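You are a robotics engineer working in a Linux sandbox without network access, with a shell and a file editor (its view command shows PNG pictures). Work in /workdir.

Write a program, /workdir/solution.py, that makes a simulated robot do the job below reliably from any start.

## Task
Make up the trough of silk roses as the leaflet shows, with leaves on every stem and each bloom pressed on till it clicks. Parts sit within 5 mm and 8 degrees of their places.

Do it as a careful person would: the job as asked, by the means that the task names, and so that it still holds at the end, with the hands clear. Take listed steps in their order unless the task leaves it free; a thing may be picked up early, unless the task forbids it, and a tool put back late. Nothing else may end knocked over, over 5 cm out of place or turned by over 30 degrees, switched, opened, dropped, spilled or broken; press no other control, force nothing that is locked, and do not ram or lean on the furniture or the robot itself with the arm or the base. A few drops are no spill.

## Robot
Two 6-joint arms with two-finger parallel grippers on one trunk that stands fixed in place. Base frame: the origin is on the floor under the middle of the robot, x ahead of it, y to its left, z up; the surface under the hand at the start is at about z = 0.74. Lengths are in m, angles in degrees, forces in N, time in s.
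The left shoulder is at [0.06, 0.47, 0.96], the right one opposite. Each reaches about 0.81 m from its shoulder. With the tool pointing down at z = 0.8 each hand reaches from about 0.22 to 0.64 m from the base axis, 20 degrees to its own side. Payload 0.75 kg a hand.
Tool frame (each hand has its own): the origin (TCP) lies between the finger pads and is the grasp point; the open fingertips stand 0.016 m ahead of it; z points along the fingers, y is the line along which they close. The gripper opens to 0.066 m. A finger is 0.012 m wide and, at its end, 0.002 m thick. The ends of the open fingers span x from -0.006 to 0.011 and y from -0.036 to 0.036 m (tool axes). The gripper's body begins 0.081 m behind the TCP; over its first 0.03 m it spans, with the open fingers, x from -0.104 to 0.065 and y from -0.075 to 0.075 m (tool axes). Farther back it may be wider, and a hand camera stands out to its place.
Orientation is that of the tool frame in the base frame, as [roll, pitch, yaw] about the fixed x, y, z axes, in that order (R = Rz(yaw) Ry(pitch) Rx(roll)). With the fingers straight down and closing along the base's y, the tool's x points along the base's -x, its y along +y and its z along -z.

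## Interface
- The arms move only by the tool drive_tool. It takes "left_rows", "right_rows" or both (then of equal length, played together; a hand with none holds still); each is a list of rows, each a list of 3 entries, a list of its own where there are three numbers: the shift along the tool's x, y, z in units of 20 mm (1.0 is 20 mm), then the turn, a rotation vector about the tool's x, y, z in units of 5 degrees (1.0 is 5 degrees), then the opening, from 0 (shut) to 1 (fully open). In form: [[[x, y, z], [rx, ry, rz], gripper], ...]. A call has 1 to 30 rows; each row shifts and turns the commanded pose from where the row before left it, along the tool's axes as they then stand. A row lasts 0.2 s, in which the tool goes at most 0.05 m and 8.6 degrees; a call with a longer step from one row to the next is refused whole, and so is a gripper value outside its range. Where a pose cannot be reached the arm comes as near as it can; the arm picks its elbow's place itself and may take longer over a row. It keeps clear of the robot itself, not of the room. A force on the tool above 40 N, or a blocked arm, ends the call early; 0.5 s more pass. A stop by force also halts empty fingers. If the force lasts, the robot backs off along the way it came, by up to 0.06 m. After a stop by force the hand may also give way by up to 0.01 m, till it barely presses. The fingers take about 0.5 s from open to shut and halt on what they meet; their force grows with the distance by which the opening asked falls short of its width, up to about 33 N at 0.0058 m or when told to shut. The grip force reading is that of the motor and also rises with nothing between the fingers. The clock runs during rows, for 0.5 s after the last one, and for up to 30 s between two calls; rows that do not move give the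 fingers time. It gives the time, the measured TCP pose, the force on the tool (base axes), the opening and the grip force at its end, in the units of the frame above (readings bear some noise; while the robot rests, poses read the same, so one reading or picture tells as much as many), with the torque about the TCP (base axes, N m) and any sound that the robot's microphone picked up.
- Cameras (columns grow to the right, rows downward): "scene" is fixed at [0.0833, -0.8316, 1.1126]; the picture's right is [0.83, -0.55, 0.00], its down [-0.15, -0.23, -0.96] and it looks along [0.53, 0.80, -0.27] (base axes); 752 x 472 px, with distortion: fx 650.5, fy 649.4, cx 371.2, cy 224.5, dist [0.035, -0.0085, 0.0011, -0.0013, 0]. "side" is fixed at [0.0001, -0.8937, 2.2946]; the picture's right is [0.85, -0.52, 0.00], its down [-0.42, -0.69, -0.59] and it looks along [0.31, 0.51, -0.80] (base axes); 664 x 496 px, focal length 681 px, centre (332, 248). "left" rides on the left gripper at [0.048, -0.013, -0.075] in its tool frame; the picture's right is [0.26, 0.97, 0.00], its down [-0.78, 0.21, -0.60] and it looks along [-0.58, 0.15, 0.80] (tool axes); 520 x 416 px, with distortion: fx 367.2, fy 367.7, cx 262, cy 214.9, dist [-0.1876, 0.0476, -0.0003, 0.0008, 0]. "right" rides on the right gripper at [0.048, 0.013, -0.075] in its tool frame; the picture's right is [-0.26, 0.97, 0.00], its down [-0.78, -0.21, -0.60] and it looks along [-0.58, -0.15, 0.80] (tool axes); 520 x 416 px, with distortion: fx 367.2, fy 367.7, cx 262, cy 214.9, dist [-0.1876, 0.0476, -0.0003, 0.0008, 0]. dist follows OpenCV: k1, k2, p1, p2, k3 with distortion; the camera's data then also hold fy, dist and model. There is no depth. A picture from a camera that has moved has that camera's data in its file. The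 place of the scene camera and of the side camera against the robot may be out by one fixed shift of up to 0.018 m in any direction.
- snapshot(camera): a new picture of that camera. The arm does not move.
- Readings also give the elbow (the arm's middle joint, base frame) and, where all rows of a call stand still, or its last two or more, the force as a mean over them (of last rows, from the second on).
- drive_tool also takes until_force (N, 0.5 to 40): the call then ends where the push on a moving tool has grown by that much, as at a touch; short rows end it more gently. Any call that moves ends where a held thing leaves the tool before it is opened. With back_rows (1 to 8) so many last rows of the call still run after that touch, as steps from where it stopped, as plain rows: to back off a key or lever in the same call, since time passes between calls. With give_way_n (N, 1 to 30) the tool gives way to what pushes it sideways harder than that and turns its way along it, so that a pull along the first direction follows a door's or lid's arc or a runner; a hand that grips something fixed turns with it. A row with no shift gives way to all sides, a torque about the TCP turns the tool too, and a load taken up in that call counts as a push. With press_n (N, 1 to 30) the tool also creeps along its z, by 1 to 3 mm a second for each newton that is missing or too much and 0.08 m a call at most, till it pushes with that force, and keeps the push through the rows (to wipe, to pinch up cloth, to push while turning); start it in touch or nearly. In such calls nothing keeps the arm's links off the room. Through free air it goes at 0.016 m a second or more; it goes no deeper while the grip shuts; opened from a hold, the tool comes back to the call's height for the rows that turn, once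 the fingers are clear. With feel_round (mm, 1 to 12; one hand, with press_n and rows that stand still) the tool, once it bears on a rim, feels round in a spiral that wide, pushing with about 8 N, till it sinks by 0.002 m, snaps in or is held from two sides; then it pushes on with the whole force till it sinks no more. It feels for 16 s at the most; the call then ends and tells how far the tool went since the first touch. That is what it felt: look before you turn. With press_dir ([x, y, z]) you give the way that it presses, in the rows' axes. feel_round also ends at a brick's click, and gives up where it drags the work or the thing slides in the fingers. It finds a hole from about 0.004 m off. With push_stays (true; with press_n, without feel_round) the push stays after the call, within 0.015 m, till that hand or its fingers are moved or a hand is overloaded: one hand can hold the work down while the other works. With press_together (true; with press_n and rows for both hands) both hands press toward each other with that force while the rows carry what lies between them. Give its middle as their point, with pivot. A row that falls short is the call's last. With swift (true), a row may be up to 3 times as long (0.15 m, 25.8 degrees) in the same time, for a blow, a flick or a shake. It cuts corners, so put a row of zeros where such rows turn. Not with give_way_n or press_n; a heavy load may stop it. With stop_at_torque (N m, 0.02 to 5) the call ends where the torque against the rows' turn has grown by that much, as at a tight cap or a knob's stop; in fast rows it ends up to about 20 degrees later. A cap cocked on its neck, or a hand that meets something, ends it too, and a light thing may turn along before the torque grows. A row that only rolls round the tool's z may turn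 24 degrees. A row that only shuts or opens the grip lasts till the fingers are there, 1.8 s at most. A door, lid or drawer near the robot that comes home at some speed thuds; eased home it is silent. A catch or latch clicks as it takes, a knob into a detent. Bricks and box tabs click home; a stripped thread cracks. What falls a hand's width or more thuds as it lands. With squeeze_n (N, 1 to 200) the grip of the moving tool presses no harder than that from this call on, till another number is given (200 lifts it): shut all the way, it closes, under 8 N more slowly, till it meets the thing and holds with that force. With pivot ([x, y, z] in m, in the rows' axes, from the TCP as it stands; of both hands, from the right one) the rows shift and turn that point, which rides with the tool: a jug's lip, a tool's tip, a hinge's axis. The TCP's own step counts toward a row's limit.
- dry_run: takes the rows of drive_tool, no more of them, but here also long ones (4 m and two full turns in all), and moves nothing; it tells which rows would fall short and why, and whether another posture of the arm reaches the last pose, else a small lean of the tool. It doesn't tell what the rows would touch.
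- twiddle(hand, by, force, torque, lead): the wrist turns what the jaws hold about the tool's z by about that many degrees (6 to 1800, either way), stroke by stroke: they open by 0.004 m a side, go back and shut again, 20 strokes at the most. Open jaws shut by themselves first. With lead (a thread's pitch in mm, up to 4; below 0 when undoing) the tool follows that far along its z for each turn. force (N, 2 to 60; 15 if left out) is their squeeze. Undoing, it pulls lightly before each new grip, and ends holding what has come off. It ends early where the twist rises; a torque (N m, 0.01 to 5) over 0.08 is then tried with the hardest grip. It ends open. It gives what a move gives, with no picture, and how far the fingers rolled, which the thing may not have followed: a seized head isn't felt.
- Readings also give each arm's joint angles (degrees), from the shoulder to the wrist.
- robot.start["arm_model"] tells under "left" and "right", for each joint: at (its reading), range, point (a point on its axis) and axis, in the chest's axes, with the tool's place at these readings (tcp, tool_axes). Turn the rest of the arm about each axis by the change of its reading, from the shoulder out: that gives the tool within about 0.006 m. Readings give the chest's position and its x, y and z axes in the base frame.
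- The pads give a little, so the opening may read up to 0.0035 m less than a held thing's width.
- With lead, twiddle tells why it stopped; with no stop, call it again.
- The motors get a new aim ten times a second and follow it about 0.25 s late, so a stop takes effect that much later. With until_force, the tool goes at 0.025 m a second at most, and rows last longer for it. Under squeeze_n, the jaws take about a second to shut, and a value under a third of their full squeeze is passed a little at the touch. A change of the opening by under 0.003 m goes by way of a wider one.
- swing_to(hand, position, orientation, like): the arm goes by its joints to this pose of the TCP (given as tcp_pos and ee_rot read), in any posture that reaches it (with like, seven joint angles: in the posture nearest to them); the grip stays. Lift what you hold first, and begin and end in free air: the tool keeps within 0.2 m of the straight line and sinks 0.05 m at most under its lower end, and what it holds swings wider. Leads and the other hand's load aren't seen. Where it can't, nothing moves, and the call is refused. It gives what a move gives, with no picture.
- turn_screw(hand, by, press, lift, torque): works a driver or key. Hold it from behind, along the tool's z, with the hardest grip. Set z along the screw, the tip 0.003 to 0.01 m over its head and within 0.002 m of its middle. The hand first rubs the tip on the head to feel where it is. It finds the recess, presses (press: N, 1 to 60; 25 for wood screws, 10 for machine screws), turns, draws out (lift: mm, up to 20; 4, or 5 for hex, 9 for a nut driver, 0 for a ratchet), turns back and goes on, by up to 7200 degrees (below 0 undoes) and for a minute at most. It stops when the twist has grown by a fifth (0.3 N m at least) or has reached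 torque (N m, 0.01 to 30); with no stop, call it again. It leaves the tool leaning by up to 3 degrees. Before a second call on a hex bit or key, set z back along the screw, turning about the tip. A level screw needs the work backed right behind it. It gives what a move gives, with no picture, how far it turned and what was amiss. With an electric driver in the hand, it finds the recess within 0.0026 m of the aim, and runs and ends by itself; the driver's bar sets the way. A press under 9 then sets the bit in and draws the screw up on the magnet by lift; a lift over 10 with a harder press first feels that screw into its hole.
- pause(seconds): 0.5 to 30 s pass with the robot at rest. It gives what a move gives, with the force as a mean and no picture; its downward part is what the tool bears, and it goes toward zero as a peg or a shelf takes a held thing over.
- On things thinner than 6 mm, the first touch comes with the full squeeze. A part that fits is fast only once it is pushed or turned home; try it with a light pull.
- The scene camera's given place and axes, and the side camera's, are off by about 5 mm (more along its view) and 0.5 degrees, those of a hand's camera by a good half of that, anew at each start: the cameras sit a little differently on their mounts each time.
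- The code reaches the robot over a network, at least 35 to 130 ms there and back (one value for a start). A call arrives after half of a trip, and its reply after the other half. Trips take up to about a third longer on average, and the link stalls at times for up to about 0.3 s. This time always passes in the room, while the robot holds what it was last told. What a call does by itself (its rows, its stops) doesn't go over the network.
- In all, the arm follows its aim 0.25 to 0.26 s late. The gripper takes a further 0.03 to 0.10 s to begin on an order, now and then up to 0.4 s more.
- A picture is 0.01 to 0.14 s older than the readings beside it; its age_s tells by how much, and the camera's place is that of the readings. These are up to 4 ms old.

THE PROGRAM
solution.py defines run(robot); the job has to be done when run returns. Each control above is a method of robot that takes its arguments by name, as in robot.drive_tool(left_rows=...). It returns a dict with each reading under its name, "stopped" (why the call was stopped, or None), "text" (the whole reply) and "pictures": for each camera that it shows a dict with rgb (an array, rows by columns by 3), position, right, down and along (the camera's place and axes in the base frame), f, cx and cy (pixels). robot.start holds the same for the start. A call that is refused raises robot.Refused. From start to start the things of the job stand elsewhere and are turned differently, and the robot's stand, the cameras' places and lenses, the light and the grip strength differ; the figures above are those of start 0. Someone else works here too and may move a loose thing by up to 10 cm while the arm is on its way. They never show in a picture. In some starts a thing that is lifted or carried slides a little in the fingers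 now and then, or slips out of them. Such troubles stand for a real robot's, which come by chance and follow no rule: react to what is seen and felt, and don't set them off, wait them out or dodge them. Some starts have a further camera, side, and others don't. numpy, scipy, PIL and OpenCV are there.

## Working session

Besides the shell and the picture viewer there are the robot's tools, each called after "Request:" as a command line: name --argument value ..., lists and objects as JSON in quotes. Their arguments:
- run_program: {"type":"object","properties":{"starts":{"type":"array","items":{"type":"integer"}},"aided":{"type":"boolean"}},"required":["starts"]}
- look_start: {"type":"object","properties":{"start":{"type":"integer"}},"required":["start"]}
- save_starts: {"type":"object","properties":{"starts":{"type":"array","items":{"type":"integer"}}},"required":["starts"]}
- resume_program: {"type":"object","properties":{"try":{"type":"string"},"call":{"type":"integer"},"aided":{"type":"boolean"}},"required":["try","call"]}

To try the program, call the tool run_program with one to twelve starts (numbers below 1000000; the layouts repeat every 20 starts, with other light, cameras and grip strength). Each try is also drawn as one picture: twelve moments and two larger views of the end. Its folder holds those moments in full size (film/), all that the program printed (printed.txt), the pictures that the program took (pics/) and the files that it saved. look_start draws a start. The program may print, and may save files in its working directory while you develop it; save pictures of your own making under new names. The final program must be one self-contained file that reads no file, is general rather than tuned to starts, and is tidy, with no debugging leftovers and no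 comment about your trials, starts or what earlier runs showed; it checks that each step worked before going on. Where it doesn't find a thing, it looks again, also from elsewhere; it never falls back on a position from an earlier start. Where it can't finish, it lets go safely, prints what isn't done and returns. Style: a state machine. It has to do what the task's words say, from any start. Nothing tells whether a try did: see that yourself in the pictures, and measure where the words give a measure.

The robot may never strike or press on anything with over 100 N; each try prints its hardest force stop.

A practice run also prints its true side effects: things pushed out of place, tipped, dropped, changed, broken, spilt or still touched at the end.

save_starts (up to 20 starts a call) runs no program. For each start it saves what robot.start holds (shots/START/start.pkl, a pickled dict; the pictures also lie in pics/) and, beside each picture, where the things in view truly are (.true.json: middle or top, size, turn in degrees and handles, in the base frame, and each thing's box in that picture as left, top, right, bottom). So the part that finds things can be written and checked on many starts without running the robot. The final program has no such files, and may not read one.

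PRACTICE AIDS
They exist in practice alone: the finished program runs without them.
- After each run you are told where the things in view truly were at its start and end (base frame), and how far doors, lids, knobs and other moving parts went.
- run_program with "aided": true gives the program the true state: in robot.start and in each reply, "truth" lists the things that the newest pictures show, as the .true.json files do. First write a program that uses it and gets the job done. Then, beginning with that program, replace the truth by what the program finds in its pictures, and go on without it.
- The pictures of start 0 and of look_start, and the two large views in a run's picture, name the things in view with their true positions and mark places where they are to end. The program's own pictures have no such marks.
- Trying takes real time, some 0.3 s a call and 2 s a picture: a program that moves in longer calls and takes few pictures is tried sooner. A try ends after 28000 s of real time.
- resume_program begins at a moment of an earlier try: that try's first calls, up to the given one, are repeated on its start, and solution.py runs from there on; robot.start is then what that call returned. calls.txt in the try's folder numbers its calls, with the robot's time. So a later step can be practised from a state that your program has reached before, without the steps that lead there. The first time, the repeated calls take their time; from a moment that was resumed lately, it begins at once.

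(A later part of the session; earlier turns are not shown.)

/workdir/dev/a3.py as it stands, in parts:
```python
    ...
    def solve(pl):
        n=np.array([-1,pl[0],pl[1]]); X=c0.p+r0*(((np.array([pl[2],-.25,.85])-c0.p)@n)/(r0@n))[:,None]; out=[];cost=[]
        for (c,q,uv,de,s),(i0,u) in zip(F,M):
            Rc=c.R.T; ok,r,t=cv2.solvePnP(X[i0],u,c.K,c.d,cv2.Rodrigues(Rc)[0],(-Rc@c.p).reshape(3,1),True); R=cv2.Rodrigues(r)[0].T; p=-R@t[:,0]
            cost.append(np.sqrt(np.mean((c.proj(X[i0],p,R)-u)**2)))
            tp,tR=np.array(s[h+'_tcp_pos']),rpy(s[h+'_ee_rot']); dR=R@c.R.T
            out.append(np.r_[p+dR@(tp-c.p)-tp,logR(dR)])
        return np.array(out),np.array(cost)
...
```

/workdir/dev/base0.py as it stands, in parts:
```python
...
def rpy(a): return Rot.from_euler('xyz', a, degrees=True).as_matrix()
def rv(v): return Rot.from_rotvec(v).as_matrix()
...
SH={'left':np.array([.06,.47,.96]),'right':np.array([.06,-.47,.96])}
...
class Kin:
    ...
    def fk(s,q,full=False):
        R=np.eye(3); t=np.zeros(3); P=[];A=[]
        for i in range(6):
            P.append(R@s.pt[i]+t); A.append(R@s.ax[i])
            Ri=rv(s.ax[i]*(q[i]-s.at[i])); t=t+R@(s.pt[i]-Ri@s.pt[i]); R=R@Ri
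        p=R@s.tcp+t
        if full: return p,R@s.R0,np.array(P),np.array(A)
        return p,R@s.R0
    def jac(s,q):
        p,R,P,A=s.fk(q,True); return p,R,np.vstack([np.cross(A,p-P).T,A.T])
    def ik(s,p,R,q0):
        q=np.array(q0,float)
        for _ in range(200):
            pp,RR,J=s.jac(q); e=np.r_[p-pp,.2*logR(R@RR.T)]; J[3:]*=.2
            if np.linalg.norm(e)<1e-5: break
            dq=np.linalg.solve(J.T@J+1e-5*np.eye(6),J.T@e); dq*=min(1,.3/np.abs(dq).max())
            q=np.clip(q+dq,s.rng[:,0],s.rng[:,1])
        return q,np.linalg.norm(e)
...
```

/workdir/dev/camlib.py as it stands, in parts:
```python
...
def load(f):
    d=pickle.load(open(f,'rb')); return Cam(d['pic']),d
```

View /workdir/start0/pics/000_side.png

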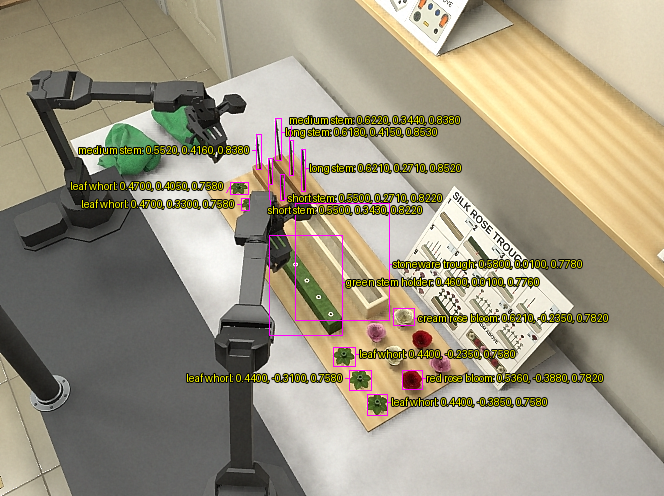

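View /workdir/start0/pics/000_scene.png

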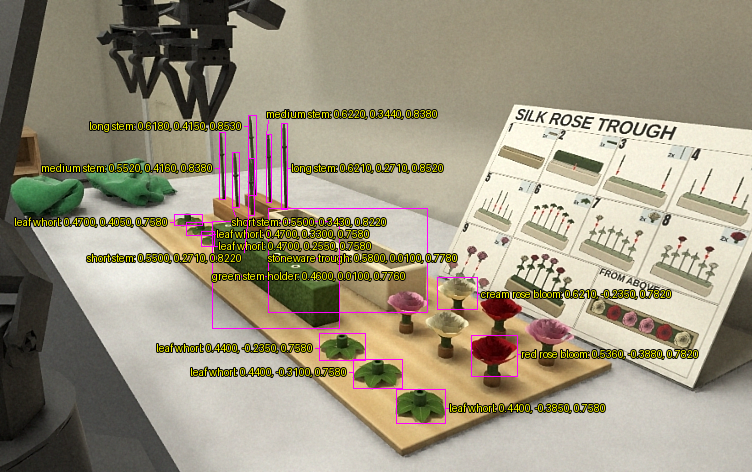

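```bash
cd /workdir; cat dev/cal4.py; ls runs/005_start0 | head -50; ls tmp | head -50; cat shots/0/pics/*scene*.true.json | head -c 1500
```

```text
from calfit import *
def hat(v): return np.array([[0,-v[2],v[1]],[v[2],0,-v[0]],[-v[1],v[0],0]])
def feats(kin,r,names):
    q=kin.ik(r['tp'],r['tR'],r['q'])[0]; p,R,P,A=kin.fk(q,True); J=kin.jac(q)[2]; F=[]
    m=[0,.8,.7,.4,.3,.6]; C=[P[1],(P[1]+P[2])/2,(P[2]+P[3])/2,(P[3]+P[4])/2,(P[4]+P[5])/2,p-.11*R[:,2]]
    tau=np.array([sum(m[k]*np.cross(C[k]-P[j],[0,0,-9.8])@A[j] for k in range(j,6)) for j in range(6)])
    Z=np.zeros((3,3))
    for n in names:
        if n=='off': F.append(J)
        if n=='gain': F.append(J*q)
        if n=='grav': F.append((J*tau)[:,1:5]*.3)
        if n=='tool': F.append(np.block([[R*.2,Z],[Z,R]]))
        if n=='base': F.append(np.block([[np.eye(3)*.2,-hat(p-P[1])],[Z,np.eye(3)]]))
        if n=='rotoff': F.append(np.vstack([np.zeros((3,6)),J[3:]]))
        if n=='posoff': F.append(np.vstack([J[:3],np.zeros((3,6))]))
        if n=='rotgrav': F.append((np.vstack([np.zeros((3,6)),J[3:]])*tau)[:,1:5]*.3)
        if n=='sin': F+= [J*np.sin(q),J*np.cos(q)]
        if n=='sin2': F+= [J*np.sin(2*q),J*np.cos(2*q)]
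        if n=='len': F.append(np.vstack([np.array([unit(P[2]-P[1]),unit(P[4]-P[2])]).T*.2,np.zeros((3,2))]))
        if n=='axes':
            for j in range(6):
                a=unit(np.cross(A[j],A[(j+1)%6] if j in(0,2,3,4) else (P[2]-P[1] if j==1 else R[:,0]))); 
                F.append(np.array([np.r_[np.cross(b,p-P[j]),b] for b in(a,np.cross(A[j],a))]).T)
    return np.hstack(F)
def fit(R,kin,names):
    F=[feats(kin,r,names) for r in R]; W=[np.linalg.inv(np.linalg.inv(r['H']+1e-6*np.eye(6))*1+np.diag([.0003]*3+[.001]*3)**2) for r in R]; w=np.ones(len(R))
    for _ in range(10):
        x=np.linalg.solve(sum(k*f.T@a@f for f,a,k in zip(F,W,w))+np.eye(F[0].shape[1])/.05**2,sum(k*f.T@a@r['e'] for f,a,r,k in zip(F,W,R,w)))
        E=np.array([r['e']-f@x for f,r in zip(F,R)]); c=np.array([e@a@e for e,a in zip(E,W)]); w=1/(1+c/max(10,np.median(c)))
    return x,E,c
if __name__=='__main__':
  for st in range(4):
    start=pickle.load(open(f'shots/{st}/start.pkl','rb')); cal=pickle.load(open(f'tmp/cal{st}.pkl','rb'))
    for h in cal:
        kin=Kin(start,h); R=[r for r in cal[h] if r['inl']>.85 and r['sd'][:3].max()<.0015 and np.abs(r['e'][:3]).max()<.025]; s=f'{st} {h[0]} {len(R)} '
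        for names in(['tool'],['off','tool'],['off','tool','grav'],['off','tool','gain'],['rotoff','posoff','tool'],['off','tool','grav','base'],['off','tool','axes'],['off','tool','sin']):
            x,E,c=fit(R,kin,names); s+=f' | {np.median(np.linalg.norm(E[:,:3],axis=1))*1e3:.1f} {np.degrees(np.median(np.linalg.norm(E[:,3:],axis=1))):.2f}'
        print(s)
        x,E,c=fit(R,kin,['off','tool','grav']); print('     off',np.degrees(x[:6]).round(1),'tool',(x[6:9]*200).round(1),np.degrees(x[9:12]).round(1),np.degrees(x[12:]*.3).round(2))
calls.txt
film
film.png
fr.pkl
log.pkl
log.txt
p_g000_left.pkl
p_g000_right.pkl
p_g010_left.pkl
p_g010_right.pkl
p_g025_left.pkl
p_g025_right.pkl
p_g050_left.pkl
p_g050_right.pkl
p_g075_left.pkl
p_g075_right.pkl
p_g100_left.pkl
p_g100_right.pkl
p_side1_left.pkl
p_side2_left.pkl
pics
printed.txt
solution.py
a.png
b.png
cal0.pkl
cal1.pkl
cal2.pkl
cal3.pkl
h0.png
h1.png
scene0.png
scene12.png
scene18.png
scene6.png
{"time_s": 0.0, "things": [{"name": "stoneware trough", "centre": [0.58, 0.01, 0.778], "size": [0.376, 0.068, 0.058], "yaw": -90.0, "tilt": 0, "foot_top_z": [0.749, 0.807], "box": [268, 208, 427, 312]}, {"name": "green stem holder", "centre": [0.46, 0.01, 0.776], "size": [0.35, 0.04, 0.055], "yaw": -90.0, "tilt": 0, "foot_top_z": [0.749, 0.804], "box": [212, 221, 339, 328]}, {"name": "short stem", "centre": [0.55, 0.343, 0.822], "size": [0.011, 0.011, 0.139], "yaw": -90.0, "tilt": 0, "foot_top_z": [0.753, 0.892], "box": [232, 152, 239, 207]}, {"name": "leaf whorl", "centre": [0.47, 0.405, 0.758], "size": [0.053, 0.053, 0.018], "yaw": -90.0, "tilt": 0, "foot_top_z": [0.749, 0.767], "box": [174, 214, 202, 225]}, {"name": "medium stem", "centre": [0.552, 0.416, 0.838], "size": [0.011, 0.011, 0.169], "yaw": -90.0, "tilt": 1, "foot_top_z":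 [0.753, 0.922], "box": [219, 132, 225, 199]}, {"name": "leaf whorl", "centre": [0.47, 0.33, 0.758], "size": [0.053, 0.053, 0.018], "yaw": -73.0, "tilt": 0, "foot_top_z": [0.749, 0.767], "box": [186, 222, 212, 235]}, {"name": "long stem", "centre": [0.618, 0.415, 0.853], "size": [0.011, 0.011, 0.199], "yaw": -90.0, "tilt": 1, "foot_top_z": [0.753, 0.952], "box": [248, 115, 256, 195]}, {"name": "leaf whorl", "centre": [0.47, 0.255, 0.758], "size": [0.053, 0.053, 0.018], "yaw": -56.0, "tilt": 0, "foot_top_z": [0.749, 0.767], "box": [201, 231, 214, 246]}, {"name": "long stem", "centre": [0.621, 0.271, 0.852], "size": [0.011, 0.011, 0.199], "yaw": -9
```

```bash
cd /workdir; cat dev/e3.py; cat > dev/fr2.py <<'E'
import sys; sys.path.insert(0,'/workdir/dev')
from base0 import *
from scipy.optimize import least_squares
def tau(kin,q):
    p,R,P,A=kin.fk(q,True)
    m=[0,.8,.7,.4,.3,.6]; C=[P[1],(P[1]+P[2])/2,(P[2]+P[3])/2,(P[3]+P[4])/2,(P[4]+P[5])/2,p-.11*R[:,2]]
    return np.array([sum(m[k]*np.cross(C[k]-P[j],[0,0,-9.8])@A[j] for k in range(j,6)) for j in range(6)])
for st in range(4):
    start=pickle.load(open(f'shots/{st}/start.pkl','rb')); log=pickle.load(open(f'runs/004_start{st}/log.pkl','rb'))
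    for h in SH:
        kin=Kin(start,h); Q=[];C=[]
        p0=np.array(start[h+'_tcp_pos']);R0=rpy(start[h+'_ee_rot'])
        for tag,r,cmd in log:
            q=np.radians(np.array(r[h+'_joint angles'])[[0,1,3,4,5,6]]); q=kin.ik(np.array(r[h+'_tcp_pos']),rpy(r[h+'_ee_rot']),q)[0]; Q.append(q); C.append(cmd[h])
        Q=np.array(Q); S=np.sign(np.diff(Q,axis=0))*(np.abs(np.diff(Q,axis=0))>np.radians(2)); Q=Q[1:]; C=C[1:]; T=np.array([tau(kin,q) for q in Q])
        Ji=[np.linalg.inv(kin.jac(q)[2]) for q in Q]
        E0=np.array([kin.ik(*c,q)[0]-q for c,q in zip(C,Q)])
        def res(x,out=False):
            dR=rv(x[3:6]); E=E0+np.array([j@np.r_[x[:3]+np.cross(x[3:6],c[0]-p0),x[3:6]] for j,c in zip(Ji,C)]); r=[];co=[]
            for j in range(6):
                v=(S[:,j]!=0)&(np.abs(Q[:,4])>.25); A=np.c_[S[v,j],T[v,j],S[v,j]*np.abs(T[v,j])]; w=np.ones(v.sum())
                for _ in range(5):
                    c=np.linalg.solve((A.T*w)@A+1e-3*np.eye(3),(A.T*w)@np.degrees(E[v,j])); e=np.degrees(E[v,j])-A@c; w=1/(1+(e/.15)**2)
                r.append(e); co.append((c,np.median(np.abs(e)),T[v,j].min(),T[v,j].max()))
            return co if out else np.concatenate(r)
        o=least_squares(res,np.zeros(6),loss='cauchy',f_scale=.15,x_scale=.01)
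        print(st,h,'offset',o.x[:3]*1e3,np.degrees(o.x[3:]))
        for j,c in enumerate(res(o.x,True)): print('   ',j,c[0].round(3),'mad %.3f tau %.2f..%.2f'%c[1:])
E
python dev/fr2.py
```

```text
def run(robot):
    b=Bot(robot); rng=np.random.default_rng(1)
    def sample(h):
        sg=1 if h=='left' else -1
        while True:
            p=np.array([rng.uniform(.28,.58),sg*rng.uniform(.13,.45),rng.uniform(.87,1.08)])
            if h=='left' and p[0]>.44 and p[2]<1.0 and p[1]>.17: continue
            R=toolR(azim(h,p)+rng.uniform(-25,25),rng.uniform(40,100),rng.uniform(-25,25))
            q,e=b.kin[h].ik(p,R,b.q(h))
            if e>1e-4 or q[2]<np.radians(35) or abs(q[3])>1.2 or q[4]<np.radians(12): continue
            c=p+R@[.048,-.013*sg,-.075]; a=R@unit([-.35,.1*sg,.93]); t=(.77-c[2])/a[2]; X=c+t*a
            if t>0 and .44<X[0]<.66 and abs(X[1])<.38: return p,R
    for k in range(45):
        tg={h:sample(h) for h in SH}
        if tg['left'][0][2]<1.0 or b.cmd['left'][0][2]<1.0:
            if max(tg['left'][0][0],b.cmd['left'][0][0])>.44:
                b.go({'left':(np.r_[b.cmd['left'][0][:2],1.02],b.cmd['left'][1])}); b.go({'left':(np.r_[tg['left'][0][:2],1.02],tg['left'][1])})
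        b.go(tg,still=2,tag='p')
        for h in SH: b.snap(h,f'{k:02d}')
    b.save()
0 left offset [-2.7606  1.6705  1.716 ] [-0.2081 -0.5352  0.0474]
    0 [0.161 0.    0.   ] mad 0.088 tau 0.00..0.00
    1 [ 0.264 -0.113  0.11 ] mad 0.239 tau 1.50..10.37
    2 [-0.14  -0.036  0.177] mad 0.221 tau 3.37..4.68
    3 [0.227 1.139 0.845] mad 0.126 tau -0.27..0.22
    4 [ 0.396 -0.13  -0.113] mad 0.178 tau -0.05..0.45
    5 [ 0.275 -0.042  0.041] mad 0.191 tau -0.00..0.00
0 right offset [ 0.2634 -0.7254 10.0065] [ 0.9523 -0.6693 -0.0709]
    0 [0.15 0.   0.  ] mad 0.089 tau 0.00..0.00
    1 [ 0.603 -0.159  0.078] mad 0.121 tau 1.97..9.77
    2 [ 1.078 -0.11  -0.16 ] mad 0.130 tau 3.37..4.58
    3 [ 0.15  -1.223 -1.385] mad 0.114 tau -0.20..0.16
    4 [ 0.483 -0.22  -1.24 ] mad 0.120 tau -0.08..0.40
    5 [ 0.255  0.001 -0.001] mad 0.208 tau -0.00..0.00
1 left offset [-2.5621  0.6977  2.2084] [-0.5725 -0.5942 -0.0346]
    0 [0.085 0.    0.   ] mad 0.070 tau 0.00..0.00
    1 [ 0.206 -0.092  0.106] mad 0.211 tau 1.49..10.42
    2 [-2.55  -0.097  0.684] mad 0.196 tau 3.35..4.69
    3 [0.127 0.47  0.882] mad 0.103 tau -0.27..0.22
    4 [ 0.234 -0.139 -0.052] mad 0.173 tau -0.05..0.45
    5 [0.271 0.008 0.005] mad 0.184 tau -0.00..0.00
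1 right offset [ 1.0265 -0.0142  7.2971] [ 0.8124 -0.5408 -0.0286]
    0 [0.092 0.    0.   ] mad 0.055 tau 0.00..0.00
    1 [ 0.623 -0.131  0.067] mad 0.096 tau 1.98..9.80
    2 [-0.025 -0.112  0.135] mad 0.154 tau 3.37..4.58
    3 [ 0.104 -1.376 -0.94 ] mad 0.109 tau -0.20..0.16
    4 [0.161 0.045 0.558] mad 0.153 tau -0.08..0.40
    5 [0.209 0.027 0.005] mad 0.182 tau -0.00..0.00
2 left offset [-5.3019  2.3446  2.3344] [-0.4442 -0.7435 -0.1916]
    0 [0.133 0.    0.   ] mad 0.086 tau 0.00..0.00
    1 [ 0.424 -0.113  0.063] mad 0.284 tau 1.53..10.39
    2 [-4.064 -0.039  1.007] mad 0.417 tau 3.34..4.68
    3 [0.112 0.756 2.587] mad 0.188 tau -0.27..0.22
    4 [ 0.119 -0.377  0.212] mad 0.194 tau -0.05..0.45
    5 [0.328 0.005 0.008] mad 0.207 tau -0.00..0.00
2 right offset [ 0.6034 -0.4204 10.0497] [ 1.0377 -0.6748 -0.0318]
    0 [0.177 0.    0.   ] mad 0.073 tau 0.00..0.00
    1 [ 0.108 -0.138  0.123] mad 0.141 tau 1.94..9.79
    2 [ 0.974 -0.122 -0.119] mad 0.152 tau 3.39..4.58
    3 [ 0.048 -1.004  0.616] mad 0.075 tau -0.20..0.16
    4 [ 0.227  0.133 -0.012] mad 0.143 tau -0.08..0.40
    5 [ 0.171 -0.03  -0.013] mad 0.130 tau -0.00..0.00
3 left offset [ 0.0641 -0.2856  2.6699] [ 0.1165 -1.2386 -0.0085]
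    0 [0.137 0.    0.   ] mad 0.094 tau 0.00..0.00
    1 [ 0.4   -0.135  0.076] mad 0.260 tau 1.55..10.47
    2 [-2.379 -0.313  0.693] mad 0.384 tau 3.29..4.67
    3 [ 0.152 -2.188  0.831] mad 0.112 tau -0.26..0.22
    4 [ 0.245 -0.079  0.654] mad 0.310 tau -0.06..0.44
    5 [ 0.259 -0.017  0.017] mad 0.197 tau -0.00..0.00
3 right offset [ 0.7922 -0.9983  8.8356] [ 1.062  -0.1742 -0.1119]
    0 [0.135 0.    0.   ] mad 0.066 tau 0.00..0.00
    1 [ 0.616 -0.128  0.069] mad 0.094 tau 2.01..9.76
    2 [ 1.526 -0.115 -0.234] mad 0.133 tau 3.37..4.58
    3 [ 0.125 -1.563 -0.734] mad 0.153 tau -0.20..0.16
    4 [ 0.439  0.054 -1.422] mad 0.101 tau -0.09..0.40
    5 [0.212 0.008 0.007] mad 0.138 tau -0.00..0.00
```

```bash
cd /workdir; cat > dev/base1.py <<'E'
import time, pickle, os
import numpy as np, cv2
from scipy.spatial.transform import Rotation as Rot
np.set_printoptions(precision=4, suppress=True, linewidth=180)
_LOG=open('log.txt','w') if __name__ not in('base1',) else None
def say(*a): print(*a,file=_LOG,flush=True)
def rpy(a): return Rot.from_euler('xyz', a, degrees=True).as_matrix()
def hat(v): return np.array([[0,-v[2],v[1]],[v[2],0,-v[0]],[-v[1],v[0],0]])
def rv(v): return cv2.Rodrigues(np.asarray(v,float))[0]
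def logR(R): return Rot.from_matrix(R).as_rotvec()
def unit(v): v=np.asarray(v,float); return v/np.linalg.norm(v)
def cross(a,b): return a[...,[1,2,0]]*b[...,[2,0,1]]-a[...,[2,0,1]]*b[...,[1,2,0]]
SH={'left':np.array([.06,.47,.96]),'right':np.array([.06,-.47,.96])}
UP=np.array([0,0,1.]); DEG=np.pi/180; IDX=[0,1,3,4,5,6]
def toolR(az,dip,roll=0):
    az,dip=np.radians(az),np.radians(dip)
    z=np.array([np.cos(az)*np.cos(dip),np.sin(az)*np.cos(dip),-np.sin(dip)])
    y=np.array([-np.sin(az),np.cos(az),0]); x=np.cross(y,z)
    return np.column_stack([x,y,z])@rv([0,0,np.radians(roll)])
def azim(h,p): d=np.asarray(p)-SH[h]; return np.degrees(np.arctan2(d[1],d[0]))
class Kin:
    def __init__(s,start,h):
        m=start['arm_model'][h]; c=np.array(start['chest position'])
        s.at=np.radians(np.array(m['at'])[IDX]); s.rng=np.radians(np.array(m['range'])[IDX])
        s.pt=np.array(m['point'])[IDX]+c; s.ax=np.array([unit(a) for a in np.array(m['axis'])[IDX]])
        s.tcp=np.array(m['tcp'])+c; u,_,vt=np.linalg.svd(np.array(m['tool_axes']).T); s.R0=u@vt
    def fk(s,q,full=False):
        R=np.eye(3); t=np.zeros(3); P=[];A=[]
        for i in range(6):
            P.append(R@s.pt[i]+t); A.append(R@s.ax[i])
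            Ri=rv(s.ax[i]*(q[i]-s.at[i])); t=t+R@(s.pt[i]-Ri@s.pt[i]); R=R@Ri
        p=R@s.tcp+t
        if full: return p,R@s.R0,np.array(P),np.array(A)
        return p,R@s.R0
    def jac(s,q):
        p,R,P,A=s.fk(q,True); return p,R,np.vstack([cross(A,p-P).T,A.T])
    def ik(s,p,R,q0):
        q=np.array(q0,float)
        for _ in range(100):
            pp,RR,J=s.jac(q); e=np.r_[p-pp,.2*logR(R@RR.T)]; J[3:]*=.2
            if np.linalg.norm(e)<1e-5: break
            dq=np.linalg.solve(J.T@J+1e-5*np.eye(6),J.T@e); dq*=min(1,.3/np.abs(dq).max())
            q=np.clip(q+dq,s.rng[:,0],s.rng[:,1])
        return q,np.linalg.norm(e)
    def tau(s,q):
        p,R,P,A=s.fk(q,True); m=np.array([0,.8,.7,.4,.3,.6]); C=np.vstack([P[1],(P[1:5]+P[2:6])/2,p-.11*R[:,2]])
        return np.array([cross(m[j:]@(C[j:]-P[j]),-9.8*UP)@A[j] for j in range(6)])
E
cat > dev/e5.py <<'E'
class Arm:
    def __init__(s,start,h):
        s.h=h; s.kin=Kin(start,h); s.grip=1.; s.read(start); s.cmd=s.kin.fk(s.q); s.qc=s.q.copy(); s.side=np.zeros(6)
        s.c=np.radians([[0,0,.13,0],[0,-.125,.55,.075],[0,-.11,.2,.05],[0,-1.2,.13,0],[0,-.1,.28,0],[0,0,.24,0]])
        s.P=np.array([np.diag(np.radians(v)**2) for v in[[.05,0,.06,0],[.2,.03,.2,.03],[.2,.03,.15,.03],[.2,.5,.06,0],[.1,.3,.1,0],[.1,0,.08,0]]])
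    def read(s,r):
        h=s.h; q0=np.radians(np.array(r[h+'_joint angles'])[IDX]); q=q0.copy(); p=np.array(r[h+'_tcp_pos']); R=rpy(r[h+'_ee_rot'])
        for _ in range(2):
            pp,RR,J=s.kin.jac(q); M=np.vstack([J[:3]/1e-4,J[3:]/6e-4,np.eye(6)/1e-3]); q=q+np.linalg.lstsq(M,np.r_[(p-pp)/1e-4,logR(R@RR.T)/6e-4,(q0-q)/1e-3],rcond=None)[0]
        s.q=q
    def phi(s,q,side): t=s.kin.tau(q); return np.c_[np.ones(6),t,side,side*np.abs(t)]
    def lead(s,q,side): return (s.phi(q,side)*s.c).sum(1)
    def learn(s,q0,side):
        f=s.phi(s.q,side); far=np.abs(s.q-q0).max()
        for j in range(6):
            s.P[j,0,0]+=(.02*DEG)**2+(min(far,.5)*.4*DEG)**2
            e=s.qc[j]-s.q[j]-f[j]@s.c[j]
            if side[j] and ((s.q[j]-q0[j])*side[j]>.05*DEG or e*side[j]>0):
                k=s.P[j]@f[j]; k=k/(f[j]@k+(.03*DEG)**2); s.c[j]+=k*e; s.P[j]-=np.outer(k,f[j]@s.P[j])
    def plan(s,p,R,n):
        p0,R0=s.kin.fk(s.q); w=logR(R0.T@R); q=s.q; Q=[]; t=np.arange(1,n+1)/n
        for a in (t*t*(3-2*t) if n>2 else t): q=s.kin.ik(p0+a*(p-p0),R0@rv(a*w),q)[0]; Q.append(q)
        held=s.q.copy(); side=np.zeros(6); C=[]
        for q in Q:
            mv=np.abs(q-held)>TOL; side=np.where(mv,np.sign(q-held),side); held=np.where(mv|((q-held)*side>0),q,held); C.append(held+s.lead(held,side))
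        s.side=side; s.goal=Q[-1]; return C
    def rows(s,C):
        out=[]
        for qc in C:
            p,R=s.kin.fk(qc); p0,R0=s.cmd; out.append([(R0.T@(p-p0)/.02).tolist(),(logR(R0.T@R)/DEG/5).tolist(),s.grip]); s.cmd=p,R; s.qc=qc
        return out
TOL=np.radians([.015,.03,.03,.15,.05,.2])
def run(robot):
    A={h:Arm(robot.start,h) for h in SH}; rng=np.random.default_rng(0); data=[]
    for h,a in A.items():
        p=np.array([.45,.3 if h=='left' else -.3,1.03]); R=toolR(azim(h,p),55)
        r=robot.swing_to(hand=h,position=p.tolist(),orientation=Rot.from_matrix(R).as_euler('xyz',degrees=True).tolist()); a.read(r); a.cmd=p,R; a.qc=a.kin.ik(p,R,a.q)[0]
    def go(T,n,tag,still=1):
        q0={h:a.q for h,a in A.items()}; C={h:A[h].plan(*T[h],n) for h in A}
        r=robot.drive_tool(**{h+'_rows':A[h].rows(C[h]+C[h][-1:]*still) for h in A})
        for h,a in A.items():
            a.read(r); data.append(dict(h=h,tag=tag,t=r['t'],q0=q0[h],q=a.q,qc=a.qc,side=a.side,goal=a.goal,err=a.kin.fk(a.q)[0]-T[h][0],F=r[h+'_wrist_force'],c=a.c.copy(),raw=r[h+'_joint angles'])); a.learn(q0[h],a.side)
        if r['stopped'] or 'reach' in r['text']: say(tag,r['text'])
    for k in range(12):
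        T={}
        for h in A:
            sg=1 if h=='left' else -1
            p=np.array([rng.uniform(.46,.58),sg*(rng.uniform(.13,.2) if k%2 else rng.uniform(.2,.42)),1.04 if (h=='left' and k%2==0) else .99]); T[h]=p,toolR(azim(h,p),rng.uniform(40,55))
        go(T,14,'big'); go(T,1,'fix1'); go(T,1,'fix2')
        for i in range(2):
            T={h:(T[h][0]+np.r_[rng.normal(size=2)*.0015,-.015],T[h][1]) for h in A}; go(T,4,'down')
        for i in range(2):
            T={h:(T[h][0]+np.r_[rng.normal(size=2)*.001,0],T[h][1]) for h in A}; go(T,1,'side'); go(T,1,'side2')
        if k%3==0:
            r=robot.pause(seconds=3)
            for h,a in A.items(): q=a.q; a.read(r); say('creep',h,(a.q-q)/DEG,a.side,(a.kin.fk(a.q)[0]-a.kin.fk(q)[0])*1e3)
        T={h:(T[h][0]+[0,0,.03],T[h][1]) for h in A}; go(T,5,'up')
    pickle.dump(data,open('fr.pkl','wb'))
E
cat dev/base1.py dev/e5.py > solution.py
```

```text
(no output)
```

Request:
run_program --starts '[0,1]'

```text
start 0: the program ran to its end; ended at 199 s after 126 calls; force stops 0; side effects: none; picture: runs/006_start0/film.png
truly, at the start (base frame, m): stoneware trough middle [0.58, 0.01, 0.778], turned -90.0 degrees; green stem holder middle [0.46, 0.01, 0.776], turned -90.0 degrees; short stem middle [0.55, 0.343, 0.822], turned -90.0 degrees; leaf whorl middle [0.47, 0.405, 0.758], turned -90.0 degrees; medium stem middle [0.552, 0.416, 0.838], turned -90.0 degrees; leaf whorl middle [0.47, 0.33, 0.758], turned -73.0 degrees; long stem middle [0.618, 0.415, 0.853], turned -90.0 degrees; leaf whorl middle [0.47, 0.255, 0.758], turned -56.0 degrees; long stem middle [0.621, 0.271, 0.852], turned -90.0 degrees; leaf whorl middle [0.44, -0.235, 0.758], turned -39.0 degrees; medium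 stem middle [0.622, 0.344, 0.838], turned -90.0 degrees; leaf whorl middle [0.44, -0.31, 0.758], turned -22.0 degrees; short stem middle [0.55, 0.271, 0.822], turned -90.0 degrees; leaf whorl middle [0.44, -0.385, 0.758], turned -5.0 degrees; cream rose bloom middle [0.621, -0.235, 0.782], turned -90.0 degrees; red rose bloom middle [0.536, -0.388, 0.782], turned -40.0 degrees
truly, at the end (base frame, m): stoneware trough middle [0.58, 0.01, 0.778], turned -90.0 degrees; green stem holder middle [0.46, 0.01, 0.776], turned -90.0 degrees; short stem middle [0.55, 0.343, 0.822], turned -90.0 degrees; leaf whorl middle [0.47, 0.405, 0.758], turned -90.0 degrees; medium stem middle [0.552, 0.416, 0.838], turned -90.0 degrees; leaf whorl middle [0.47, 0.33, 0.758], turned -73.0 degrees; long stem middle [0.618, 0.415, 0.853], turned -90.0 degrees; leaf whorl middle [0.47, 0.255, 0.758], turned -56.0 degrees; long stem middle [0.621, 0.271, 0.852], turned -90.0 degrees; leaf whorl middle [0.44, -0.235, 0.758], turned -39.0 degrees; medium stem middle [0.622, 0.344, 0.838], turned -90.0 degrees; leaf whorl middle [0.44, -0.31, 0.758], turned -22.0 degrees; short stem middle [0.55, 0.271, 0.822], turned -90.0 degrees; leaf whorl middle [0.44, -0.385, 0.758], turned -5.0 degrees; cream rose bloom middle [0.621, -0.235, 0.782], turned -90.0 degrees; red rose bloom middle [0.536, -0.388, 0.782], turned -40.0 degrees

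start 1: the program ran to its end; ended at 191 s after 126 calls; force stops 0; side effects: none; picture: runs/006_start1/film.png
truly, at the start (base frame, m): stoneware trough middle [0.58, 0.01, 0.778], turned -90.0 degrees; green stem holder middle [0.46, 0.01, 0.776], turned -90.0 degrees; short stem middle [0.55, 0.343, 0.822], turned -90.0 degrees; leaf whorl middle [0.47, 0.405, 0.758], turned -90.0 degrees; medium stem middle [0.552, 0.416, 0.838], turned -90.0 degrees; leaf whorl middle [0.47, 0.33, 0.758], turned -73.0 degrees; long stem middle [0.618, 0.415, 0.853], turned -90.0 degrees; leaf whorl middle [0.47, 0.255, 0.758], turned -56.0 degrees; long stem middle [0.621, 0.271, 0.852], turned -90.0 degrees; leaf whorl middle [0.44, -0.235, 0.758], turned -39.0 degrees; medium stem middle [0.622, 0.344, 0.838], turned -90.0 degrees; leaf whorl middle [0.44, -0.31, 0.758], turned -22.0 degrees; short stem middle [0.55, 0.271, 0.822], turned -90.0 degrees; leaf whorl middle [0.44, -0.385, 0.758], turned -5.0 degrees; cream rose bloom middle [0.621, -0.235, 0.782], turned -90.0 degrees; red rose bloom middle [0.536, -0.388, 0.782], turned -40.0 degrees
truly, at the end (base frame, m): stoneware trough middle [0.58, 0.01, 0.778], turned -90.0 degrees; green stem holder middle [0.46, 0.01, 0.776], turned -90.0 degrees; short stem middle [0.55, 0.343, 0.822], turned -90.0 degrees; leaf whorl middle [0.47, 0.405, 0.758], turned -90.0 degrees; medium stem middle [0.552, 0.416, 0.838], turned -90.0 degrees; leaf whorl middle [0.47, 0.33, 0.758], turned -73.0 degrees; long stem middle [0.618, 0.415, 0.853], turned -90.0 degrees; leaf whorl middle [0.47, 0.255, 0.758], turned -56.0 degrees; long stem middle [0.621, 0.271, 0.852], turned -90.0 degrees; leaf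 whorl middle [0.44, -0.235, 0.758], turned -39.0 degrees; medium stem middle [0.622, 0.344, 0.838], turned -90.0 degrees; leaf whorl middle [0.44, -0.31, 0.758], turned -22.0 degrees; short stem middle [0.55, 0.271, 0.822], turned -90.0 degrees; leaf whorl middle [0.44, -0.385, 0.758], turned -5.0 degrees; cream rose bloom middle [0.621, -0.235, 0.782], turned -90.0 degrees; red rose bloom middle [0.536, -0.388, 0.782], turned -40.0 degrees
```

```bash
cd /workdir; cat > dev/fr3.py <<'E'
import pickle,sys,numpy as np
np.set_printoptions(precision=2,suppress=True,linewidth=200)
for run in sys.argv[1:]:
    D=pickle.load(open(run+'/fr.pkl','rb'))
    for h in('left','right'):
        print(run,h)
        for tag in('big','fix1','fix2','down','side','side2','up'):
            E=np.array([d['err'] for d in D if d['h']==h and d['tag']==tag])[2:]*1e3; Q=np.degrees([d['q']-d['goal'] for d in D if d['h']==h and d['tag']==tag])[2:]
            print('  %-6s'%tag,np.sqrt((E**2).mean(0)),np.abs(E).max(0),np.sqrt((Q**2).mean(0)))
E
python dev/fr3.py runs/006_start0 runs/006_start1; cat runs/006_start0/log.txt; python - <<'E'
import pickle,numpy as np
np.set_printoptions(precision=2,suppress=True,linewidth=200,sign=' ')
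D=pickle.load(open('/workdir/runs/006_start0/fr.pkl','rb'))
for d in [d for d in D if d['h']=='right'][40:72]: print('%-5s'%d['tag'],d['side'][[0,1,2,4]].astype(int),'want',np.degrees(d['goal']-d['q0'])[[0,1,2,4]],'got',np.degrees(d['q']-d['q0'])[[0,1,2,4]],'lead',np.degrees(d['qc']-d['q'])[[0,1,2,4]])
E
```

```text
runs/006_start0 left
  big    [0.5  0.87 1.11] [1.08 2.16 2.  ] [0.13 0.17 0.22 0.46 0.26 0.62]
  fix1   [0.55 0.33 0.8 ] [0.95 0.56 1.68] [0.04 0.09 0.21 0.27 0.22 0.49]
  fix2   [0.53 0.43 0.86] [0.85 0.98 1.79] [0.06 0.1  0.1  0.32 0.18 0.45]
  down   [0.47 0.74 0.81] [1.12 1.85 1.81] [0.08 0.09 0.21 0.77 0.3  0.68]
  side   [0.77 0.69 0.78] [2.08 1.21 1.38] [0.1  0.12 0.18 0.68 0.25 0.71]
  side2  [0.42 0.65 0.83] [1.07 2.19 2.43] [0.09 0.07 0.19 0.61 0.23 0.72]
  up     [0.44 0.76 0.96] [0.83 1.57 2.64] [0.08 0.1  0.23 0.42 0.25 0.47]
runs/006_start0 right
  big    [0.55 0.78 0.73] [1.28 1.66 2.13] [0.16 0.13 0.23 0.69 0.25 0.78]
  fix1   [0.71 0.65 0.65] [1.48 1.38 1.3 ] [0.08 0.13 0.24 0.37 0.27 0.48]
  fix2   [0.64 0.5  0.97] [1.34 1.02 1.79] [0.06 0.12 0.18 0.46 0.25 0.56]
  down   [0.61 0.56 0.59] [1.47 1.05 1.13] [0.12 0.1  0.22 0.5  0.27 0.56]
  side   [0.7  0.57 0.81] [1.63 1.25 1.8 ] [0.1  0.08 0.17 0.57 0.27 0.67]
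  side2  [0.48 0.67 0.71] [1.21 2.42 2.02] [0.08 0.08 0.14 0.77 0.19 0.76]
  up     [0.58 0.97 0.83] [1.03 1.99 1.41] [0.1  0.18 0.29 0.34 0.24 0.39]
runs/006_start1 left
  big    [0.48 0.58 0.86] [0.93 1.66 1.87] [0.11 0.1  0.2  0.5  0.25 0.51]
  fix1   [0.43 0.55 0.65] [0.99 1.24 1.03] [0.09 0.08 0.15 0.63 0.22 0.66]
  fix2   [0.5  0.48 0.76] [0.98 1.03 1.57] [0.1  0.07 0.15 0.63 0.27 0.71]
  down   [0.39 0.54 0.77] [1.03 1.29 1.92] [0.11 0.07 0.18 0.53 0.3  0.64]
  side   [0.59 0.77 0.78] [1.15 2.28 1.59] [0.09 0.07 0.13 0.64 0.24 0.67]
  side2  [0.54 0.57 0.88] [1.33 1.23 1.82] [0.07 0.08 0.09 0.66 0.17 0.66]
  up     [0.31 0.51 0.94] [0.53 1.07 2.27] [0.05 0.09 0.16 0.51 0.27 0.53]
runs/006_start1 right
  big    [0.71 0.65 0.61] [1.15 1.4  1.11] [0.09 0.16 0.25 0.5  0.28 0.61]
  fix1   [0.59 0.66 0.99] [1.28 1.21 2.89] [0.09 0.07 0.17 0.71 0.12 0.7 ]
  fix2   [0.63 0.42 0.84] [1.3  0.88 1.77] [0.11 0.09 0.12 0.47 0.25 0.65]
  down   [0.5  0.51 0.67] [1.88 0.85 1.89] [0.08 0.09 0.16 0.46 0.2  0.53]
  side   [0.45 0.42 0.7 ] [0.96 0.99 1.58] [0.06 0.07 0.14 0.35 0.2  0.42]
  side2  [0.48 0.52 0.83] [1.15 0.96 2.69] [0.07 0.07 0.14 0.49 0.18 0.54]
  up     [0.38 0.24 0.75] [0.93 0.66 1.55] [0.07 0.11 0.13 0.45 0.2  0.51]
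creep left [-0.0022 -0.016   0.1216 -0.0005 -0.0175 -0.0012] [-1.  0.  1.  1.  1. -1.] [-0.4408  0.2156 -0.7205]
creep right [-0.037  -0.1229  0.1153 -0.0376 -0.0909  0.0886] [-1. -1.  1.  1. -1.  0.] [-0.2802 -0.3908  0.2923]
creep left [ 0.037  -0.1331  0.1965 -0.0247 -0.0758  0.0369] [ 1. -1.  1. -1.  0.  1.] [-0.8364  0.1808 -0.0236]
creep right [-0.0612 -0.0917 -0.0421  0.0029 -0.0518  0.0207] [-1. -1. -1.  1. -1. -1.] [ 0.5992 -0.2407  1.2164]
creep left [ 0.0552  0.0833 -0.2396 -0.0853  0.1223  0.0296] [-1.  1. -1.  0.  1.  0.] [ 0.7383 -0.4373  0.7878]
creep right [-0.0112 -0.0843  0.0316 -0.0006  0.0387 -0.0059] [-1. -1.  1.  1. -1.  0.] [-0.1974 -0.1888  0.4926]
creep left [ 0.0287 -0.1529  0.1991 -0.0111 -0.0476 -0.0275] [ 1. -1.  1. -1. -1.  1.] [-0.8685  0.2957  0.0808]
creep right [-0.038   0.0429  0.178   0.294  -0.0639 -0.1918] [-1.  1.  0.  1.  1. -1.] [-0.6513 -0.1593 -1.5345]
big   [-1  1 -1  1] want [-29.46  -0.56   0.37   0.73] got [-29.67  -0.42   0.11   0.99] lead [ 0.02 -0.19 -0.63  0.1 ]
fix1  [ 1 -1  1 -1] want [ 0.2  -0.13  0.26 -0.26] got [ 0.29 -0.01  0.06 -0.45] lead [ 0.23 -2.45 -0.09 -0.06]
fix2  [-1 -1  1  1] want [-0.08 -0.12  0.2   0.19] got [-0.02 -0.12  0.07  0.25] lead [-0.09 -2.44  0.03  0.16]
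down  [-1  1  1 -1] want [-0.2   0.97  1.82 -2.73] got [-0.01  0.94  1.78 -2.51] lead [-0.25 -0.15  0.03 -0.38]
down  [ 1  1  1 -1] want [ 0.02  1.26  1.41 -2.82] got [ 0.07  1.28  1.12 -2.3 ] lead [ 0.07 -0.19  0.31 -0.8 ]
side  [-1  1  1 -1] want [-0.25  0.1   0.11 -0.47] got [-0.28  0.18 -0.01 -0.18] lead [-0.17 -0.26  0.31 -0.87]
side2 [ 1 -1  1 -1] want [ 0.03 -0.08  0.13 -0.29] got [-0.   -0.26  0.38 -0.72] lead [ 0.14 -2.33 -0.01 -0.29]
side  [ 1 -1  1  1] want [ 0.12 -0.2   0.28  0.28] got [ 0.17 -0.24  0.25  0.17] lead [ 0.08 -2.37  0.15 -0.04]
side2 [-1  1  1  1] want [-0.04  0.04  0.03  0.11] got [-0.08  0.05  0.35 -0.01] lead [-0.15 -0.14 -0.18  0.03]
up    [ 1 -1 -1  1] want [ 0.04 -2.04 -3.64  5.47] got [ 0.06 -1.9  -3.73  5.55] lead [ 0.1  -2.51 -0.53 -0.11]
big   [ 1  1 -1 -1] want [ 24.66   1.42   4.35 -19.26] got [ 24.77   1.39   4.31 -19.03] lead [-0.   -0.2  -0.52 -0.65]
fix1  [-1  0  1 -1] want [-0.11  0.03  0.04 -0.23] got [-0.14  0.02  0.04 -0.6 ] lead [-0.25 -1.36  0.04 -0.28]
fix2  [ 1  0  0  1] want [ 0.04  0.01 -0.01  0.37] got [-0.01 -0.    0.03 -0.01] lead [ 0.06 -1.34 -0.29  0.34]
down  [ 1  1  1 -1] want [ 0.17  1.56  0.92 -2.13] got [ 0.03  1.41  0.97 -1.96] lead [ 0.18 -0.05 -0.   -0.39]
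down  [-1  1  1 -1] want [-0.14  1.32  1.49 -2.87] got [-0.18  1.44  1.16 -2.47] lead [-0.14 -0.22  0.33 -0.71]
side  [ 1 -1  1 -1] want [ 0.18 -0.3   0.59 -0.48] got [ 0.31 -0.4   0.65 -0.32] lead [ 0.   -2.36  0.16 -0.7 ]
side2 [-1  1 -1 -1] want [-0.14  0.1  -0.06 -0.16] got [-0.01  0.07 -0.02 -0.48] lead [-0.35 -0.09 -0.46 -0.32]
side  [ 0 -1  1  1] want [-0.01 -0.1   0.14  0.26] got [-0.01 -0.07  0.2   0.28] lead [-0.14 -2.41  0.1  -0.09]
side2 [ 0  0 -1  0] want [ 0.   -0.03 -0.06 -0.03] got [-0.08 -0.06  0.   -0.03] lead [-0.07 -1.2  -0.53 -0.26]
up    [ 1 -1 -1  1] want [ 0.08 -2.52 -2.8   5.29] got [-0.01 -2.46 -2.67  5.18] lead [ 0.09 -2.43 -0.65  0.03]
big   [-1  1 -1  1] want [-10.67   3.94  -9.59  12.87] got [-10.68   3.77  -9.38  12.65] lead [-0.22 -0.01 -0.84  0.2 ]
fix1  [ 0  1 -1  1] want [ 0.01  0.17 -0.22  0.22] got [-0.01  0.19 -0.25  0.36] lead [-0.07 -0.04 -0.78  0.03]
fix2  [ 0  0  1 -1] want [ 0.01 -0.01  0.04 -0.14] got [ 0.    0.02 -0.04  0.12] lead [-0.07 -1.24 -0.11 -0.59]
down  [ 1  1  1 -1] want [ 0.07  1.06  1.52 -2.8 ] got [ 0.01  1.08  1.49 -2.88] lead [ 0.14 -0.06 -0.11 -0.38]
down  [-1  1  1 -1] want [-0.03  1.11  1.43 -2.45] got [-0.04  1.25  1.23 -2.4 ] lead [-0.17 -0.2   0.09 -0.47]
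side  [ 1 -1  1 -1] want [ 0.18 -0.21  0.31 -0.09] got [ 0.16 -0.32  0.28 -0.13] lead [ 0.15 -2.42  0.02 -0.4 ]
side2 [ 1  1  0  0] want [ 0.03  0.11  0.02  0.04] got [ 0.1   0.03  0.06 -0.04] lead [ 0.07 -0.01 -0.36 -0.17]
side  [-1 -1  1  0] want [-0.09 -0.09  0.21 -0.01] got [-0.02  0.01  0.    0.49] lead [-0.27 -2.52  0.22 -0.7 ]
side2 [-1 -1  1 -1] want [-0.08 -0.1   0.21 -0.5 ] got [-0.01 -0.05  0.06 -0.08] lead [-0.3  -2.52  0.29 -0.84]
up    [-1 -1 -1  1] want [-0.06 -2.03 -2.97  4.69] got [-0.03 -1.96 -3.03  4.69] lead [-0.29 -2.54 -0.36 -0.27]
big   [ 1  1 -1 -1] want [14.55 -1.31  2.32 -1.97] got [14.48 -1.2   2.52 -2.15] lead [ 0.08 -0.26 -0.58 -0.51]
fix1  [ 1 -1 -1  1] want [ 0.06 -0.11 -0.2   0.18] got [ 0.11 -0.09 -0.32  0.24] lead [ 0.04 -2.5  -0.45 -0.16]
```

```bash
cd /workdir; python - <<'E'
import pickle,cv2,numpy as np
ims=[]
for g in('100','050','000'):
    d=pickle.load(open(f'runs/005_start0/p_g{g}_right.pkl','rb')); im=d['pic']['rgb'][:,:,::-1]; ims.append((255*(im/255.)**.55).astype(np.uint8))
d=pickle.load(open(f'runs/005_start0/p_side2_left.pkl','rb')); ims.append((255*(d['pic']['rgb'][:,:,::-1]/255.)**.55).astype(np.uint8))
cv2.imwrite('tmp/a.png',cv2.resize(np.vstack([np.hstack(ims[:2]),np.hstack(ims[2:])]),None,fx=1.3,fy=1.3,interpolation=cv2.INTER_CUBIC))
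print(d['pic'].keys(), d['pic']['position'],d['pic']['right'])
E
```

```text
dict_keys(['position', 'right', 'down', 'along', 'f', 'cx', 'cy', 'fy', 'dist', 'model', 'age_s', 'rgb']) [0.3497 0.1821 1.0587] [ 0.9418  0.2975 -0.1565]
```

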